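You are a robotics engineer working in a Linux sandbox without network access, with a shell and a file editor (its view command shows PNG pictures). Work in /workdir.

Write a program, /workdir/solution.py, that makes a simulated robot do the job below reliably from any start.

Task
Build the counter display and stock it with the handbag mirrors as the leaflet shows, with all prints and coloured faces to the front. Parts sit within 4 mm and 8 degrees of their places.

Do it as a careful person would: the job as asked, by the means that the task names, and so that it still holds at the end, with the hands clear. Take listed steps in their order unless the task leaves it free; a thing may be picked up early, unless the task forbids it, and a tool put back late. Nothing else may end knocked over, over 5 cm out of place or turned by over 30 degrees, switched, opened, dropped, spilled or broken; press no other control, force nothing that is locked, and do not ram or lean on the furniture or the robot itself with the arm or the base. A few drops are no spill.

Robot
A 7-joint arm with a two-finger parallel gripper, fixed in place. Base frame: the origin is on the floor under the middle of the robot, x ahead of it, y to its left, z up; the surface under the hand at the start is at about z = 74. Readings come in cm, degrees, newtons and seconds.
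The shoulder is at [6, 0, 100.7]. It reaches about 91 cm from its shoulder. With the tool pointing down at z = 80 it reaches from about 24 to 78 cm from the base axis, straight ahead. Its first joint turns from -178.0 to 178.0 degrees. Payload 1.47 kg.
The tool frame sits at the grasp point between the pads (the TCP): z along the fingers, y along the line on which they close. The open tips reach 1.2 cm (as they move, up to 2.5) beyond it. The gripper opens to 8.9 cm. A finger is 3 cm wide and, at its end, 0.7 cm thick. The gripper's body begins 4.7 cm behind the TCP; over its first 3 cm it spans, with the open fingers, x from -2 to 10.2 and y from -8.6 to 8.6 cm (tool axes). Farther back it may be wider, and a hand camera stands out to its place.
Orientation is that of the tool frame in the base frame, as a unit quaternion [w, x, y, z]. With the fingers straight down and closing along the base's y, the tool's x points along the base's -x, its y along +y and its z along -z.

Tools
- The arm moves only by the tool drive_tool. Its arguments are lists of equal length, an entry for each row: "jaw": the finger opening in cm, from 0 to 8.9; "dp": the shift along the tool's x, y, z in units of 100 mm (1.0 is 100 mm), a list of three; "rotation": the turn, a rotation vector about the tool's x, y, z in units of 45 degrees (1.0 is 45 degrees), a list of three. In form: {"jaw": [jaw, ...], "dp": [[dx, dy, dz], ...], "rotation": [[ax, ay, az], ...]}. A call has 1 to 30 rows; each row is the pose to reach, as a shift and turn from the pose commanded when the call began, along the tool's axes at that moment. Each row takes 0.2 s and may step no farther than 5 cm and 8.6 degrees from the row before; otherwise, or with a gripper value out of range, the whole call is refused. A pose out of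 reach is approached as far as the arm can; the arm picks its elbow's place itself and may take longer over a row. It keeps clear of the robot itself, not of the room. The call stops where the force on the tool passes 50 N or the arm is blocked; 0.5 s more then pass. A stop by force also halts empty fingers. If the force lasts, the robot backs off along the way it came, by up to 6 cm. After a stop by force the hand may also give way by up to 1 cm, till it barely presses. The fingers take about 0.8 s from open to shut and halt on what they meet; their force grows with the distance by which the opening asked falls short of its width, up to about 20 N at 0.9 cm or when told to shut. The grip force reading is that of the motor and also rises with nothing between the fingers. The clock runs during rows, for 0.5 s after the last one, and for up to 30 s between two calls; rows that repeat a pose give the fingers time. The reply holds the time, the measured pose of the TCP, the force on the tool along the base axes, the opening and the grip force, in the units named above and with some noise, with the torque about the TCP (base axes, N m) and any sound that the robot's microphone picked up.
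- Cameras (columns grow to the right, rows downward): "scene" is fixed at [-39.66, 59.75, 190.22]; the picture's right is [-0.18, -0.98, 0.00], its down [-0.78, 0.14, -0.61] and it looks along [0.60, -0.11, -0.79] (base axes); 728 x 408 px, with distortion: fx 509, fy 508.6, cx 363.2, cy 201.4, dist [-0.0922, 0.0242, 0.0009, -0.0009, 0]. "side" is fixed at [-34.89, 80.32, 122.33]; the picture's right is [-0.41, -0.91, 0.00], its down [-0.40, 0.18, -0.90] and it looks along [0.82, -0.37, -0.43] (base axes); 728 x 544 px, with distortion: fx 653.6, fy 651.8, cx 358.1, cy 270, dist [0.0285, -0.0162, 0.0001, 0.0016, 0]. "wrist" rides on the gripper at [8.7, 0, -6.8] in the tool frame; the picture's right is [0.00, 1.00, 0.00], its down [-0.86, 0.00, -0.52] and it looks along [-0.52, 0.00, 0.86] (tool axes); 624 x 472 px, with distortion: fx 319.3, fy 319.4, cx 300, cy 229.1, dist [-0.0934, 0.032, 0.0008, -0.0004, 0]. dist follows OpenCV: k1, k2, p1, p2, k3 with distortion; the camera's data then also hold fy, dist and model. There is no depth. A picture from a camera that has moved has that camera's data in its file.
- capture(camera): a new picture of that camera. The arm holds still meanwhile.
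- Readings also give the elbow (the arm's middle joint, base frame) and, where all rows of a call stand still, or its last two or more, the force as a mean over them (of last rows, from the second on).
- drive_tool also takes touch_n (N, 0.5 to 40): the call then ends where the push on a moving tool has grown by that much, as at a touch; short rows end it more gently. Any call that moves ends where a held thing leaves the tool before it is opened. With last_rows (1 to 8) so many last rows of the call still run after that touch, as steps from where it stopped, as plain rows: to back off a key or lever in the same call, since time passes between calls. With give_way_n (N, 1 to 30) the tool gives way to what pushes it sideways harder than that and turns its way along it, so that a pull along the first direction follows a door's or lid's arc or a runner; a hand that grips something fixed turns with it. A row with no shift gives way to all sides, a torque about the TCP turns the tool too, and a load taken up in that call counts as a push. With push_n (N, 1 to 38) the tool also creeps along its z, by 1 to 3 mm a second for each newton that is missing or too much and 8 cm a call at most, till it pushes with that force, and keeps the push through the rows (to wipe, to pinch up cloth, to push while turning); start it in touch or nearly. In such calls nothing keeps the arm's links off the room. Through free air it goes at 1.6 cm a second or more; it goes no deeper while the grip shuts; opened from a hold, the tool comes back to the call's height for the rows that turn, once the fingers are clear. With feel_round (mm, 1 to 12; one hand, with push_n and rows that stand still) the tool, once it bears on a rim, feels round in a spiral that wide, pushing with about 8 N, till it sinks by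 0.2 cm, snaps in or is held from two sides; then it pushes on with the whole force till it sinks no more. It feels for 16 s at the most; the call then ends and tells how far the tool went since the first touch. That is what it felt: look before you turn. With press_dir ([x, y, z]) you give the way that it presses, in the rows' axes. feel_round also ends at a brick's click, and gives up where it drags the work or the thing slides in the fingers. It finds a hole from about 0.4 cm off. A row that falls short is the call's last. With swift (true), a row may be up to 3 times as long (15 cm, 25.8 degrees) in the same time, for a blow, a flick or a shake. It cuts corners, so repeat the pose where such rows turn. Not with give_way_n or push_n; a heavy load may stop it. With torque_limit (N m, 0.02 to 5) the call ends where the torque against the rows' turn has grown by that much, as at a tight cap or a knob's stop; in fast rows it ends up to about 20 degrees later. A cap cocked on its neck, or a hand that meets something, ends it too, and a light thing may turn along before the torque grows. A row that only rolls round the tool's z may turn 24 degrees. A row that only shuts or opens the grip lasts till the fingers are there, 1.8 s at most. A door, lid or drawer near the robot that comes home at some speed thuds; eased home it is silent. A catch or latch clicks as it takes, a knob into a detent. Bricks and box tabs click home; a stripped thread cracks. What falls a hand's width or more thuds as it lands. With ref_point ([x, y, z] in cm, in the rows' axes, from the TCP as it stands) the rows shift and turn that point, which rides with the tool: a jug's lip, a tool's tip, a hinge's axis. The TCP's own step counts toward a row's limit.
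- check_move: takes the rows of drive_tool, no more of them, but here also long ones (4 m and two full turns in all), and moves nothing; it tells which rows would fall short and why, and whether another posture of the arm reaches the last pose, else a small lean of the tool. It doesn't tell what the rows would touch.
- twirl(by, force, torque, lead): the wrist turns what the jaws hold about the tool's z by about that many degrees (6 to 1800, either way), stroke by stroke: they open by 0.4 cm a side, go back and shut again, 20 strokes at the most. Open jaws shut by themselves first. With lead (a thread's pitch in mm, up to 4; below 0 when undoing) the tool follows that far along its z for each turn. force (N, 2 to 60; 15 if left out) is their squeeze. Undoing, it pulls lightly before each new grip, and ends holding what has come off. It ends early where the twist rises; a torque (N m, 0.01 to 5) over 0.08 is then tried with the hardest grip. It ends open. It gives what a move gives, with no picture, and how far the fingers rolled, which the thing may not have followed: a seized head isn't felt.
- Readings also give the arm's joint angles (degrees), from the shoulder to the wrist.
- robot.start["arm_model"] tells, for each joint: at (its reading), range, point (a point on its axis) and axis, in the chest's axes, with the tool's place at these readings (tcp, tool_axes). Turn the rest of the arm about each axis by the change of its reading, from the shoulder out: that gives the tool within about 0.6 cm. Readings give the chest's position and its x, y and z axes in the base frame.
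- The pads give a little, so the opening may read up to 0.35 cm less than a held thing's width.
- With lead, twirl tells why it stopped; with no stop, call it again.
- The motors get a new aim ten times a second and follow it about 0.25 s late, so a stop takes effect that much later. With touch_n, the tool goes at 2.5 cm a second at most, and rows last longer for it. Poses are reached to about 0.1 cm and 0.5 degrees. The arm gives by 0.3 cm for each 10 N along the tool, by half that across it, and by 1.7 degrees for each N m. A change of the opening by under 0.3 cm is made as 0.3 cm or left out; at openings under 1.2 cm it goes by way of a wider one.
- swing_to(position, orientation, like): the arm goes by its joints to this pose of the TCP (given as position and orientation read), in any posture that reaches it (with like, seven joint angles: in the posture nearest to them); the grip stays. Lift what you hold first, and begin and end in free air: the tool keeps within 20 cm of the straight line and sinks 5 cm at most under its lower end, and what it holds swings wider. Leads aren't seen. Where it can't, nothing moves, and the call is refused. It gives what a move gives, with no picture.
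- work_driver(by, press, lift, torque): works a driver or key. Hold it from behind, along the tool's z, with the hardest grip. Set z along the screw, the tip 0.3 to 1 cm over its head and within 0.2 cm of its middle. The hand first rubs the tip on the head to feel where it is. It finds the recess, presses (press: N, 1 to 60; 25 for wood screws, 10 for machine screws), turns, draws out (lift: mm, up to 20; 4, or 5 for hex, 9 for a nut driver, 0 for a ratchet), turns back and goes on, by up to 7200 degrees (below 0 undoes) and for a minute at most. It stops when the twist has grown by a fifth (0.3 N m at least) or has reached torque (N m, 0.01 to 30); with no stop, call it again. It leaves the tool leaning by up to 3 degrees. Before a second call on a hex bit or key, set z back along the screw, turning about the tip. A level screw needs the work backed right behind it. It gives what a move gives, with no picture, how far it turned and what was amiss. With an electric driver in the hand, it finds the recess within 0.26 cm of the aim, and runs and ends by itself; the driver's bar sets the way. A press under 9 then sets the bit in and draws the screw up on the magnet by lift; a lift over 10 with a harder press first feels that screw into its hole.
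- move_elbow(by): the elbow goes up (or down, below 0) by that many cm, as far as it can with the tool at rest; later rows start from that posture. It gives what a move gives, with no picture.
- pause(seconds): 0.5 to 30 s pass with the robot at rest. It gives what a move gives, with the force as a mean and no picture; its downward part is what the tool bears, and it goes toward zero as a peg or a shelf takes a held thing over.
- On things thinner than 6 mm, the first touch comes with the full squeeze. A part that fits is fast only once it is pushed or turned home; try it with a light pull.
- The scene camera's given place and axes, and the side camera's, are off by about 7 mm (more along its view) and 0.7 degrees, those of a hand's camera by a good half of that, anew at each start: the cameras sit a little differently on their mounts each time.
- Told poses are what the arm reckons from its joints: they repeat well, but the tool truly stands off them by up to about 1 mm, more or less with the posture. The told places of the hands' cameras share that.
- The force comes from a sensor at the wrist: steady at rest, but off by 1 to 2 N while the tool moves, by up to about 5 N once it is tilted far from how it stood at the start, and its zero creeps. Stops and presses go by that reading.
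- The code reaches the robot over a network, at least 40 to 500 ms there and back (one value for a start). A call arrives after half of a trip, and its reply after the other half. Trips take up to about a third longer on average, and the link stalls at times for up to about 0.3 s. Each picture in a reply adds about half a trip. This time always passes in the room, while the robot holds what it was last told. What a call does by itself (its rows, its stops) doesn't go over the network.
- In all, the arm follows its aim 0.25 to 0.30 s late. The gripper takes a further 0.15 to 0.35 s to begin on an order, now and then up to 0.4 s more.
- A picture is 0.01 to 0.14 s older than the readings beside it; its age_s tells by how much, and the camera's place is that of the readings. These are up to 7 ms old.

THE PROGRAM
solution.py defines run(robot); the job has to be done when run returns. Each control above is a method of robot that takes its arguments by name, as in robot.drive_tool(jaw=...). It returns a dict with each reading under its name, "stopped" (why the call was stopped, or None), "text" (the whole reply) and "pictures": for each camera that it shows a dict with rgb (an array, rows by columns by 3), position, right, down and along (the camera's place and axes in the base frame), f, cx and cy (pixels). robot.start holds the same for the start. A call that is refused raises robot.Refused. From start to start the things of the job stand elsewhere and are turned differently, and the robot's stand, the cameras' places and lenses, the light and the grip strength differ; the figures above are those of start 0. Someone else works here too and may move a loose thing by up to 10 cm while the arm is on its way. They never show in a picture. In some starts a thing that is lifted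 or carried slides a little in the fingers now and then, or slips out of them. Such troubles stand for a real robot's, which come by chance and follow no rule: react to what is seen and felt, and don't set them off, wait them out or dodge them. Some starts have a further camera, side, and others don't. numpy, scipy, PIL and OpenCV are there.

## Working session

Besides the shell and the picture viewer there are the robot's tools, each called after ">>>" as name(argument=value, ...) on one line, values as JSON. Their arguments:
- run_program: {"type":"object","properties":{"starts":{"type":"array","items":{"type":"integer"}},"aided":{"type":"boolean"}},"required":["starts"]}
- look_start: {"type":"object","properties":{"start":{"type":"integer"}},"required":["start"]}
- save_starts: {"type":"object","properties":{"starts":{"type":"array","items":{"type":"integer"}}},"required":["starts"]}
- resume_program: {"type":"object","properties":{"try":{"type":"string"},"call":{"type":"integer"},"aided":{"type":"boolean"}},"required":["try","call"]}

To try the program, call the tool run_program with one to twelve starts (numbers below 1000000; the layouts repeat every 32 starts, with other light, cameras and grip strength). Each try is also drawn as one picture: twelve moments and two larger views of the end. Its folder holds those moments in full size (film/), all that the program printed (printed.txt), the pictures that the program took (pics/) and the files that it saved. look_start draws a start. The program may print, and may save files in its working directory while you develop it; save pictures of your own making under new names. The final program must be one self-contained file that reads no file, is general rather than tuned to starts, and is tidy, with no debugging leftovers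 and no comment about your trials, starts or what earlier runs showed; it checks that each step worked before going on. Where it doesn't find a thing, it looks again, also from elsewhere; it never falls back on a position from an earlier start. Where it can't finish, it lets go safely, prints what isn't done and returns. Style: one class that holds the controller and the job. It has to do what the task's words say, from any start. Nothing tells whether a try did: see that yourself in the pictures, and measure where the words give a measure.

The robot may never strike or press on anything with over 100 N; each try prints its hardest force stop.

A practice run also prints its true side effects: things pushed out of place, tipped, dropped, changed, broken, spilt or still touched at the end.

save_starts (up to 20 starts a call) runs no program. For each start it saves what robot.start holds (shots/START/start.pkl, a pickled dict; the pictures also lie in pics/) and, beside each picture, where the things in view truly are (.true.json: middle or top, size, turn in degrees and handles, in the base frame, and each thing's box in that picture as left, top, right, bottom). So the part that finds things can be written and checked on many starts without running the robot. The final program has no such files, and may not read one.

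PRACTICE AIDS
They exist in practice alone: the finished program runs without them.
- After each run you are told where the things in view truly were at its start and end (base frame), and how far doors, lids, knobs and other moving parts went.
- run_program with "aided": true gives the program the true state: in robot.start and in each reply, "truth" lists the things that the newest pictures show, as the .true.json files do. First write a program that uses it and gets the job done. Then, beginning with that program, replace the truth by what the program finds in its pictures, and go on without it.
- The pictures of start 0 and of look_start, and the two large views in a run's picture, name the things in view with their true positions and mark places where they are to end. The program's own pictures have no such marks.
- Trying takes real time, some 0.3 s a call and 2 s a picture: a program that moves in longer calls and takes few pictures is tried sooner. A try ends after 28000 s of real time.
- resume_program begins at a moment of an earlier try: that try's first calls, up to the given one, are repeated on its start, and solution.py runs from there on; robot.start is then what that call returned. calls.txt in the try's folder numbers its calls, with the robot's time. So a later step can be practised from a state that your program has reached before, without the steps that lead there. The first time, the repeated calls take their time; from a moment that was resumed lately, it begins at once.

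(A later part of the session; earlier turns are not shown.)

>>> run_program(starts=[0,2,4,5,7,8], aided=true)

```text
start 0: the program ran to its end; ended at 2079 s after 1122 calls; force stops 0; side effects: none; picture: runs/020_start0/film.png
truly, at the start (base frame, cm): display base middle [44.2, 38.5, 75.0], turned 113.0 degrees; stepped side middle [27.4, 66.3, 80.4], turned -57.0 degrees; sign post middle [23.5, 70.3, 84.3], turned 123.0 degrees; stepped side middle [30.1, 62.1, 80.4], turned -57.0 degrees; sign post middle [25.8, 75.6, 84.3], turned 123.0 degrees; slotted step middle [57.4, 1.3, 74.9], turned 149.0 degrees; slotted step middle [59.6, 10.8, 74.9], turned -47.0 degrees; slotted step middle [65.3, 16.7, 74.9], turned -45.0 degrees; header sign middle [73.3, 25.8, 77.2], turned -51.0 degrees; price ticket middle [69.6, 22.9, 76.5], turned -51.0 degrees; handbag mirror middle [5.8, 56.4, 77.6], turned -42.0 degrees; handbag mirror middle [8.6, 59.5, 77.6], turned -42.0 degrees; handbag mirror middle [11.4, 62.7, 77.6], turned -42.0 degrees; handbag mirror middle [14.1, 54.5, 77.6], turned -42.0 degrees; handbag mirror middle [17.0, 57.6, 77.6], turned -42.0 degrees; handbag mirror middle [11.3, 51.4, 77.6], turned -42.0 degrees
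truly, at the end (base frame, cm): display base middle [44.2, 38.5, 75.0], turned 113.0 degrees; stepped side middle [39.8, 48.8, 80.1], turned 113.0 degrees; sign post middle [40.1, 27.5, 84.4], turned 96.0 degrees; stepped side middle [48.5, 28.1, 80.1], turned 113.0 degrees; sign post middle [33.5, 43.2, 84.4], turned -67.0 degrees; slotted step middle [40.3, 36.7, 85.0], turned -67.0 degrees; slotted step middle [48.1, 40.1, 79.0], turned 113.0 degrees; slotted step middle [44.1, 38.4, 82.0], turned 113.0 degrees; header sign middle [36.8, 35.3, 93.9], turned 113.0 degrees; price ticket middle [51.8, 41.6, 76.8], turned 112.0 degrees; handbag mirror middle [41.5, 44.5, 84.7], turned 113.0 degrees; handbag mirror middle [16.2, 65.6, 74.5], turned -152.0 degrees; handbag mirror middle [45.5, 46.2, 81.7], turned 112.0 degrees; handbag mirror middle [37.7, 42.9, 87.7], turned 113.0 degrees; handbag mirror middle [42.8, 30.5, 87.7], turned 113.0 degrees; handbag mirror middle [40.2, 36.8, 87.7], turned 113.0 degrees
Not done: blue mirror of the bottom row.

start 2: the program ran to its end; ended at 2477 s after 1339 calls; force stops 0; side effects: none; picture: runs/020_start2/film.png
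truly, at the start (base frame, cm): display base middle [42.9, 32.9, 75.0], turned 54.0 degrees; stepped side middle [31.2, 58.5, 80.4], turned -78.0 degrees; sign post middle [29.1, 63.6, 84.3], turned 102.0 degrees; stepped side middle [32.3, 53.6, 80.4], turned -78.0 degrees; sign post middle [33.1, 67.8, 84.3], turned 102.0 degrees; slotted step middle [63.6, -4.9, 74.9], turned -35.0 degrees; slotted step middle [49.1, 15.7, 74.9], turned 50.0 degrees; slotted step middle [67.2, 3.8, 74.9], turned -48.0 degrees; header sign middle [81.4, 24.5, 76.7], turned 131.0 degrees; price ticket middle [70.9, 13.5, 76.5], turned -49.0 degrees; handbag mirror middle [6.3, 47.2, 77.6], turned -39.0 degrees; handbag mirror middle [9.0, 50.5, 77.6], turned -39.0 degrees; handbag mirror middle [11.6, 53.7, 77.6], turned -39.0 degrees; handbag mirror middle [14.8, 45.7, 77.6], turned -39.0 degrees; handbag mirror middle [17.4, 48.9, 77.6], turned -39.0 degrees; handbag mirror middle [12.1, 42.5, 77.6], turned -39.0 degrees
truly, at the end (base frame, cm): display base middle [42.9, 32.9, 75.0], turned 54.0 degrees; stepped side middle [49.5, 41.9, 80.1], turned 54.0 degrees; sign post middle [31.4, 30.7, 84.4], turned 142.0 degrees; stepped side middle [36.2, 23.9, 80.1], turned 54.0 degrees; sign post middle [41.4, 44.4, 84.4], turned -87.0 degrees; slotted step middle [39.5, 35.3, 85.0], turned -126.0 degrees; slotted step middle [42.9, 32.9, 82.0], turned -126.0 degrees; slotted step middle [46.3, 30.4, 79.0], turned -126.0 degrees; header sign middle [36.4, 37.5, 93.9], turned 54.0 degrees; price ticket middle [49.5, 28.1, 76.8], turned 54.0 degrees; handbag mirror middle [90.0, 27.6, 74.5], turned 4.0 degrees; handbag mirror middle [39.0, 27.5, 84.7], turned 54.0 degrees;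 handbag mirror middle [50.3, 35.7, 81.7], turned 54.0 degrees; handbag mirror middle [46.3, 30.4, 81.7], turned 53.0 degrees; handbag mirror middle [35.6, 29.9, 87.7], turned 54.0 degrees; handbag mirror middle [39.5, 35.3, 87.7], turned 54.0 degrees
Not done: yellow mirror of the middle row, yellow mirror of the bottom row.

start 4: the program ran to its end; ended at 2339 s after 1043 calls; force stops 0; side effects: none; picture: runs/020_start4/film.png
truly, at the start (base frame, cm): display base middle [44.0, 29.6, 75.0], turned -49.0 degrees; stepped side middle [29.9, 59.6, 80.4], turned -35.0 degrees; sign post middle [24.8, 61.9, 84.3], turned 145.0 degrees; stepped side middle [34.1, 56.7, 80.4], turned -35.0 degrees; sign post middle [24.9, 67.6, 84.3], turned 145.0 degrees; slotted step middle [49.5, 2.9, 74.9], turned -44.0 degrees; slotted step middle [65.6, -3.1, 74.9], turned -40.0 degrees; slotted step middle [66.2, 9.0, 74.9], turned -45.0 degrees; header sign middle [77.8, 26.8, 76.7], turned -53.0 degrees; price ticket middle [70.0, 14.8, 76.5], turned -45.0 degrees; handbag mirror middle [7.4, 44.8, 77.6], turned -43.0 degrees; handbag mirror middle [10.3, 47.9, 77.6], turned -43.0 degrees; handbag mirror middle [13.2, 51.0, 77.6], turned -43.0 degrees; handbag mirror middle [15.8, 42.8, 77.6], turned -43.0 degrees; handbag mirror middle [18.7, 45.8, 77.6], turned -43.0 degrees; handbag mirror middle [12.9, 39.7, 77.6], turned -43.0 degrees
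truly, at the end (base frame, cm): display base middle [44.0, 29.6, 75.0], turned -49.0 degrees; stepped side middle [51.3, 21.0, 80.1], turned -49.0 degrees; sign post middle [44.5, 41.2, 84.4], turned -99.0 degrees; stepped side middle [36.6, 38.0, 80.1], turned -49.0 degrees; sign post middle [55.6, 28.4, 84.4], turned 161.0 degrees; slotted step middle [47.2, 32.3, 85.0], turned 131.0 degrees; slotted step middle [40.9, 26.8, 79.0], turned 131.0 degrees; slotted step middle [44.0, 29.6, 82.0], turned 131.0 degrees; header sign middle [79.7, 26.6, 74.7], turned -46.0 degrees; price ticket middle [37.8, 24.2, 76.8], turned -50.0 degrees; handbag mirror middle [26.7, 50.7, 74.5], turned 67.0 degrees; handbag mirror middle [51.7, 27.1, 87.7], turned -49.0 degrees; handbag mirror middle [17.3, 71.7, 74.1], turned 45.0 degrees; handbag mirror middle [39.6, 34.6, 84.7], turned -50.0 degrees; handbag mirror middle [42.8, 37.2, 87.7], turned -49.0 degrees; handbag mirror middle [47.2, 32.2, 87.7], turned -49.0 degrees
Not done: header sign, pink mirror of the middle row, yellow mirror of the bottom row, blue mirror of the bottom row, pink mirror of the bottom row.

start 5: the program ran to its end; ended at 1249 s after 775 calls; force stops 0; side effects: none; picture: runs/020_start5/film.png
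truly, at the start (base frame, cm): display base middle [40.6, -10.7, 75.0], turned 89.0 degrees; stepped side middle [55.9, 16.2, 80.4], turned -92.0 degrees; sign post middle [55.1, 21.8, 84.3], turned 88.0 degrees; stepped side middle [55.7, 11.2, 80.4], turned -92.0 degrees; sign post middle [60.0, 24.8, 84.3], turned 88.0 degrees; slotted step middle [31.9, -40.8, 74.9], turned -90.0 degrees; slotted step middle [38.9, -43.0, 74.9], turned -89.0 degrees; slotted step middle [46.1, -43.5, 74.9], turned -94.0 degrees; header sign middle [70.7, -41.1, 76.7], turned -95.0 degrees; price ticket middle [53.6, -40.1, 76.5], turned -90.0 degrees; handbag mirror middle [35.9, 27.5, 77.6], turned -95.0 degrees; handbag mirror middle [40.1, 27.1, 77.6], turned -95.0 degrees; handbag mirror middle [44.2, 26.7, 77.6], turned -95.0 degrees; handbag mirror middle [39.3, 19.6, 77.6], turned -95.0 degrees; handbag mirror middle [43.5, 19.2, 77.6], turned -95.0 degrees; handbag mirror middle [35.2, 20.0, 77.6], turned -95.0 degrees
truly, at the end (base frame, cm): display base middle [40.6, -10.7, 75.0], turned 89.0 degrees; stepped side middle [40.9, 0.4, 80.1], turned 89.0 degrees; sign post middle [32.4, -19.0, 84.4], turned -1.0 degrees; stepped side middle [40.4, -22.0, 80.1], turned 89.0 degrees; sign post middle [32.8, -2.1, 84.5], turned -91.0 degrees; slotted step middle [40.7, -10.7, 82.0], turned -91.0 degrees; slotted step middle [44.9, -10.9, 79.0], turned -91.0 degrees; slotted step middle [36.5, -10.7, 85.0], turned -91.0 degrees; header sign middle [32.7, -10.5, 93.9], turned 89.0 degrees; price ticket middle [48.8, -11.0, 76.8], turned 88.0 degrees; handbag mirror middle [36.5, -10.7, 87.7], turned 89.0 degrees; handbag mirror middle [36.7, -4.0, 87.7], turned 89.0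 degrees; handbag mirror middle [36.4, -17.4, 87.7], turned 89.0 degrees; handbag mirror middle [40.6, -17.5, 84.7], turned 89.0 degrees; handbag mirror middle [40.7, -10.8, 84.7], turned 88.0 degrees; handbag mirror middle [40.9, -4.1, 84.7], turned 89.0 degrees
The display is built and stocked.

start 7: the program ran to its end; ended at 585 s after 258 calls; force stops 0; side effects: none; picture: runs/020_start7/film.png
truly, at the start (base frame, cm): display base middle [49.9, -10.3, 75.0], turned -84.0 degrees; stepped side middle [61.1, 20.6, 80.4], turned -58.0 degrees; sign post middle [57.4, 24.7, 84.3], turned 122.0 degrees; stepped side middle [63.8, 16.3, 80.4], turned -58.0 degrees; sign post middle [59.7, 29.9, 84.3], turned 122.0 degrees; slotted step middle [33.5, -36.5, 74.9], turned -91.0 degrees; slotted step middle [39.8, -39.5, 74.9], turned -92.0 degrees; slotted step middle [46.1, -39.1, 74.9], turned -91.0 degrees; header sign middle [67.4, -50.5, 76.7], turned 86.0 degrees; price ticket middle [53.0, -38.9, 76.5], turned -90.0 degrees; handbag mirror middle [33.1, 29.4, 77.6], turned -80.0 degrees; handbag mirror middle [37.2, 30.1, 77.6], turned -80.0 degrees; handbag mirror middle [41.3, 30.9, 77.6], turned -80.0 degrees; handbag mirror middle [38.5, 22.7, 77.6], turned -80.0 degrees; handbag mirror middle [42.7, 23.5, 77.6], turned -80.0 degrees; handbag mirror middle [34.4, 22.0, 77.6], turned -80.0 degrees
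truly, at the end (base frame, cm): display base middle [49.9, -10.3, 75.0], turned -84.0 degrees; stepped side middle [65.0, -18.7, 81.3], turned -83.0 degrees; sign post middle [58.7, -18.0, 84.4], turned -144.0 degrees; stepped side middle [48.7, 0.8, 80.1], turned -84.0 degrees; sign post middle [57.0, -1.1, 84.4], turned 96.0 degrees; slotted step middle [33.5, -36.5, 74.9], turned -91.0 degrees; slotted step middle [39.8, -39.5, 74.9], turned -92.0 degrees; slotted step middle [46.1, -39.1, 74.9], turned -91.0 degrees; header sign middle [57.9, -9.4, 93.9], turned -84.0 degrees; price ticket middle [41.7, -11.1, 76.8], turned -85.0 degrees; handbag mirror middle [33.1, 29.4, 77.6], turned -80.0 degrees; handbag mirror middle [37.2, 30.1, 77.6], turned -80.0 degrees; handbag mirror middle [41.3, 30.9, 77.6], turned -80.0 degrees; handbag mirror middle [38.5, 22.7, 77.6], turned -80.0 degrees; handbag mirror middle [42.7, 23.5, 77.6], turned -80.0 degrees; handbag mirror middle [34.4, 22.0, 77.6], turned -80.0 degrees
Not done: right side, bottom step, middle step, top step, pink mirror of the top row, yellow mirror of the top row, blue mirror of the top row, blue mirror of the middle row, pink mirror of the middle row, yellow mirror of the middle row, yellow mirror of the bottom row, blue mirror of the bottom row, pink mirror of the bottom row.

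start 8: the program ran to its end; ended at 2021 s after 980 calls; force stops 0; side effects: cd mirror21 on the floor; picture: runs/020_start8/film.png
truly, at the start (base frame, cm): display base middle [38.1, 35.4, 75.0], turned 21.0 degrees; stepped side middle [28.4, 64.4, 80.4], turned -27.0 degrees; sign post middle [23.1, 66.0, 84.3], turned 153.0 degrees; stepped side middle [32.9, 62.1, 80.4], turned -27.0 degrees; sign post middle [22.4, 71.7, 84.3], turned 153.0 degrees; slotted step middle [50.0, 0.7, 74.9], turned -44.0 degrees; slotted step middle [54.4, 8.9, 74.9], turned -39.0 degrees; slotted step middle [60.9, 12.1, 74.9], turned -44.0 degrees; header sign middle [69.4, 30.4, 76.7], turned -51.0 degrees; price ticket middle [66.5, 15.9, 76.5], turned -48.0 degrees; handbag mirror middle [0.3, 49.2, 77.6], turned -45.0 degrees; handbag mirror middle [3.3, 52.2, 77.6], turned -45.0 degrees; handbag mirror middle [6.2, 55.1, 77.6], turned -45.0 degrees; handbag mirror middle [8.5, 46.8, 77.6], turned -45.0 degrees; handbag mirror middle [11.5, 49.8, 77.6], turned -45.0 degrees; handbag mirror middle [5.6, 43.9, 77.6], turned -45.0 degrees
truly, at the end (base frame, cm): display base middle [38.1, 35.4, 75.0], turned 21.0 degrees; stepped side middle [48.6, 39.5, 80.1], turned 21.0 degrees; sign post middle [27.3, 39.8, 84.4], turned -158.0 degrees; stepped side middle [27.7, 31.3, 80.1], turned 22.0 degrees; sign post middle [43.1, 45.9, 84.4], turned 82.0 degrees; slotted step middle [38.2, 35.3, 82.0], turned 21.0 degrees; slotted step middle [39.7, 31.4, 79.0], turned -158.0 degrees; slotted step middle [36.7, 39.3, 85.0], turned -159.0 degrees; header sign middle [35.2, 42.9, 93.9], turned 21.0 degrees; price ticket middle [41.1, 27.7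, 76.8], turned 22.0 degrees; handbag mirror middle [36.6, 39.3, 87.7], turned 21.0 degrees; handbag mirror middle [39.7, 31.4, 81.7], turned 22.0 degrees; handbag mirror middle [45.8, 33.8, 81.7], turned 22.0 degrees; handbag mirror middle [32.0, 32.8, 84.7], turned 21.0 degrees; handbag mirror middle [30.4, 36.8, 87.7], turned 21.0 degrees; handbag mirror middle [44.5, 37.7, 84.7], turned 21.0 degrees
Not done: yellow mirror of the bottom row.
```

```bash
cd /workdir; ls; ls runs | tail -20; wc -l dev/core.py; python3 dev/st.py 20 | cut -c1-220 | head -150
```

```text
__pycache__
dev
pics
runs
shots
solution.py
start0
tmp
017_start60
017_start61
018_start10
018_start12
018_start13
018_start14
018_start15
018_start17
019_start12
019_start14
019_start33
019_start35
019_start36
019_start37
020_start0
020_start2
020_start4
020_start5
020_start7
020_start8
1652 dev/core.py
## 020_start0
   lefsid >seat c0 w0.8g0 DROP:lift F(v19 0.86 0.1 7:7) >seat c1 w0.8g0
   botste >seat c1 w3.6g0 DROP:lift F(v41 0.92 0.2 0:0) >seat c0 w3.6g0
   midste >seat c1 w3.6g0 DROP:lift F(v57 0.91 0.1 0:0) >seat c1 w3.6g0
   lefpos >seat c0 w1.4g0 DROP:lift F(v77 0.80 0.1 0:0) >seat c0 w1.4g0
   heasig >seat c0 w0.5g0 DROP:lift F(v102 0.90 0.2 0:1) >seat c0 w0.5g0
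   yeltop >seat c1 w3.4g0 DROP:lift F(v123 0.70 0.1 0:1) >seat c1 w3.4g0
   blutop >seat c1 w3.4g0 DROP:swing F(v140 0.71 0.3 90:90) >seat c1 w3.4g0
   pinmid >seat c0 w3.4g0 DROP:swing F(v164 0.76 0.2 90:90) >slot 4 c17 w3.4g5 <pink was missed by fingers.> F(v174 0.77 0.2 90:90) >slot 5 c18 w3.4g5 <pink was missed by fingers.> F(v184 0.77 0.3 90:90) >slot 5 c20 w3.4
   yelmid >seat c0 w3.4g0 DROP:lift F(v227 0.70 0.2 0:3) >seat c1 w3.4g0
   yelbot >seat c0 w3.4g0 DROP:swing F(v244 0.74 15.1 0:90) >spot 0 c26 w3.4g3 >slot 5 c15 w3.4g3 >seat c1 w3.4g0
   blubot <there is no way to bring a blue.>
## 020_start2
   rigsid >seat c0 w0.8g0 DROP:lift F(v27 0.81 0.1 0:0) >seat c0 w0.8g0
   midste >seat c1 w3.6g0 DROP:lift F(v50 0.91 0.1 0:0) >seat c1 w3.6g0
   topste >seat c1 w3.6g0 DROP:lift F(v66 0.92 0.1 0:0) >seat c1 w3.6g0
   lefpos >seat c0 w1.4g0 DROP:rise F(v83 0.58 0.1 94:94) F(v91 0.56 0.1 94:94) F(v101 0.54 0.1 94:95) >seat c8 w1.4g3
   rigpos >seat c0 w1.4g0 DROP:lift F(v115 0.81 0.1 0:0) >seat c0 w1.4g0
   pritic >seat c2 w0.4g0 DROP:swing F(v131 0.92 0.1 90:90) >spot 1 c22 w8.0g4 >seat c10 w8.0g4
   heasig >seat c2 w0.5g0 DROP:lift F(v151 0.76 0.1 0:2) >seat c2 w0.5g0
   pintop >seat c1 w3.4g0 DROP:rise F(v166 0.74 0.1 65:66) >seat c1 w3.4g0
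   yeltop >seat c1 w3.4g0 DROP:swing F(v183 0.61 0.0 0:0) F(v191 0.67 2.6 0:179) >seat c1 w3.4g0 DROP:lift F(v201 0.60 7.5 0:2) F(v209 0.67 7.7 0:174) >spot 0 c31 w5.7g4 <fingers met something beside yello> >spot 0 c32 w
   blumid >seat c8 w3.4g5 <fingers met something beside blue.> >seat c8 w3.4g5 <fingers met something beside blue.> >seat c8 w3.4g5
   pinmid >spot 0 c27 w5.7g4 <pink is not where it was.> F(v246 0.75 0.1 90:90) >seat c1 w3.4g0
   yelmid >spot 0 c25 w5.7g4 <fingers met something beside yello> >spot 0 c27 w5.7g4 <yellow slipped out of fingers.> F(v269 0.58 42.7 90:105) F(v277 0.82 0.1 90:91) >spot 0 c30 w5.7g4 <fingers met something beside yello
   yelbot >spot 0 c46 w5.7g4 <fingers met something beside yello> >spot 0 c48 w5.7g4 <fingers met something beside yello> >spot 1 c51 w5.7g4 <fingers met something beside yello> >spot 0 c53 w5.7g4 <fingers met something 
## 020_start4
   lefpos >seat c0 w1.4g0 DROP:lift F(v49 0.82 0.1 0:0) >seat c0 w1.4g0
   pritic >seat c2 w0.4g0 DROP:lift F(v71 0.97 0.1 0:1) >seat c2 w0.4g0
   heasig >seat c2 w0.5g0 DROP:rise F(v86 0.86 0.2 90:90) <there is no way to bring a header.>
   pintop >seat c1 w3.4g0 DROP:swing F(v95 0.60 5.3 0:178) F(v103 0.60 5.4 0:171) F(v113 0.00 5.4 0:0) >spot 0 c30 w5.7g4 <fingers met something beside pink.> >spot 0 c31 w5.7g4 <fingers met something beside pink.> >spot
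   yeltop >seat c1 w3.4g0 DROP:swing F(v136 0.80 0.2 90:90) >seat c1 w3.4g0
   pinmid >spot 0 c29 w5.7g4 <fingers met something beside pink.> >spot 0 c30 w5.7g4 <fingers met something beside pink.> >spot 0 c32 w5.7g4 <fingers met something beside pink.> >spot 0 c31 w5.7g4 <fingers met something 
   yelmid >seat c1 w3.4g0 <mirror rack is not where it was.> F(v215 0.39 12.2 90:1) F(v223 0.39 12.2 90:2) F(v233 0.39 12.2 90:1) >seat c1 w3.4g0
   yelbot <there is no way to bring a yellow.>
   blubot >seat c1 w3.4g0 DROP:swing F(v250 0.72 13.1 0:104) <there is no way to bring a blue.>
   pinbot >spot 0 c33 w5.7g4 <fingers met something beside pink.> >spot 0 c33 w5.7g4 <pink is not where it was.> F(v262 0.68 0.2 90:91) <there is no way to bring a pink.>
## 020_start5
   rigsid >seat c0 w0.8g0 DROP:rise F(v26 0.87 0.0 6:7) >seat c1 w0.8g0 [11 tries]
   pritic >seat c2 w0.4g0 DROP:rise F(v83 0.94 0.1 90:90) >slot 0 c18 w8.0g4 [7 tries] >seat c2 w0.4g0
   pintop >seat c1 w3.4g0 DROP:lift F(v117 0.68 0.1 0:3) >seat c1 w3.4g0
   blumid >seat c1 w3.4g0 DROP:lift F(v145 0.66 0.1 0:1) >seat c1 w3.4g0
## 020_start7
   rigsid >seat c0 w0.8g0 DROP:swing F(v30 0.62 0.0 110:110) F(v40 0.59 0.1 110:110) <there is no way to bring a side.>
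## 020_start8
   lefsid >seat c0 w0.8g0 DROP:rise F(v20 0.78 0.1 22:22) >seat c2 w0.8g0
   botste >seat c1 w3.6g0 DROP:lift F(v41 0.86 0.1 0:0) >seat c1 w3.6g0
   midste >seat c1 w3.6g0 DROP:swing F(v58 0.84 0.1 6:6) >seat c1 w3.6g0
   yeltop >seat c1 w3.4g0 <yellow slipped out of fingers.> F(v110 0.61 0.1 0:4) F(v118 0.55 0.2 0:3) F(v128 0.62 0.1 0:4) >seat c1 w3.4g0
   blutop >seat c1 w3.4g0 DROP:lift F(v144 0.63 7.6 0:1) >seat c1 w3.4g0
   pinmid >seat c0 w3.4g0 DROP:lift F(v166 0.56 11.4 0:175) F(v174 0.59 11.1 0:6) F(v184 0.52 70.4 0:93) >seat c1 w3.4g0
   yelbot >seat c0 w3.4g0 DROP:swing F(v209 0.00 5.1 0:1) F(v219 0.40 58.0 0:92) <The yellow is not to be found.> F(v226 0.44 16.4 0:179) F(v234 0.00 5.1 0:1) F(v243 0.52 70.4 0:95) <there is no way to bring a yellow.>
```

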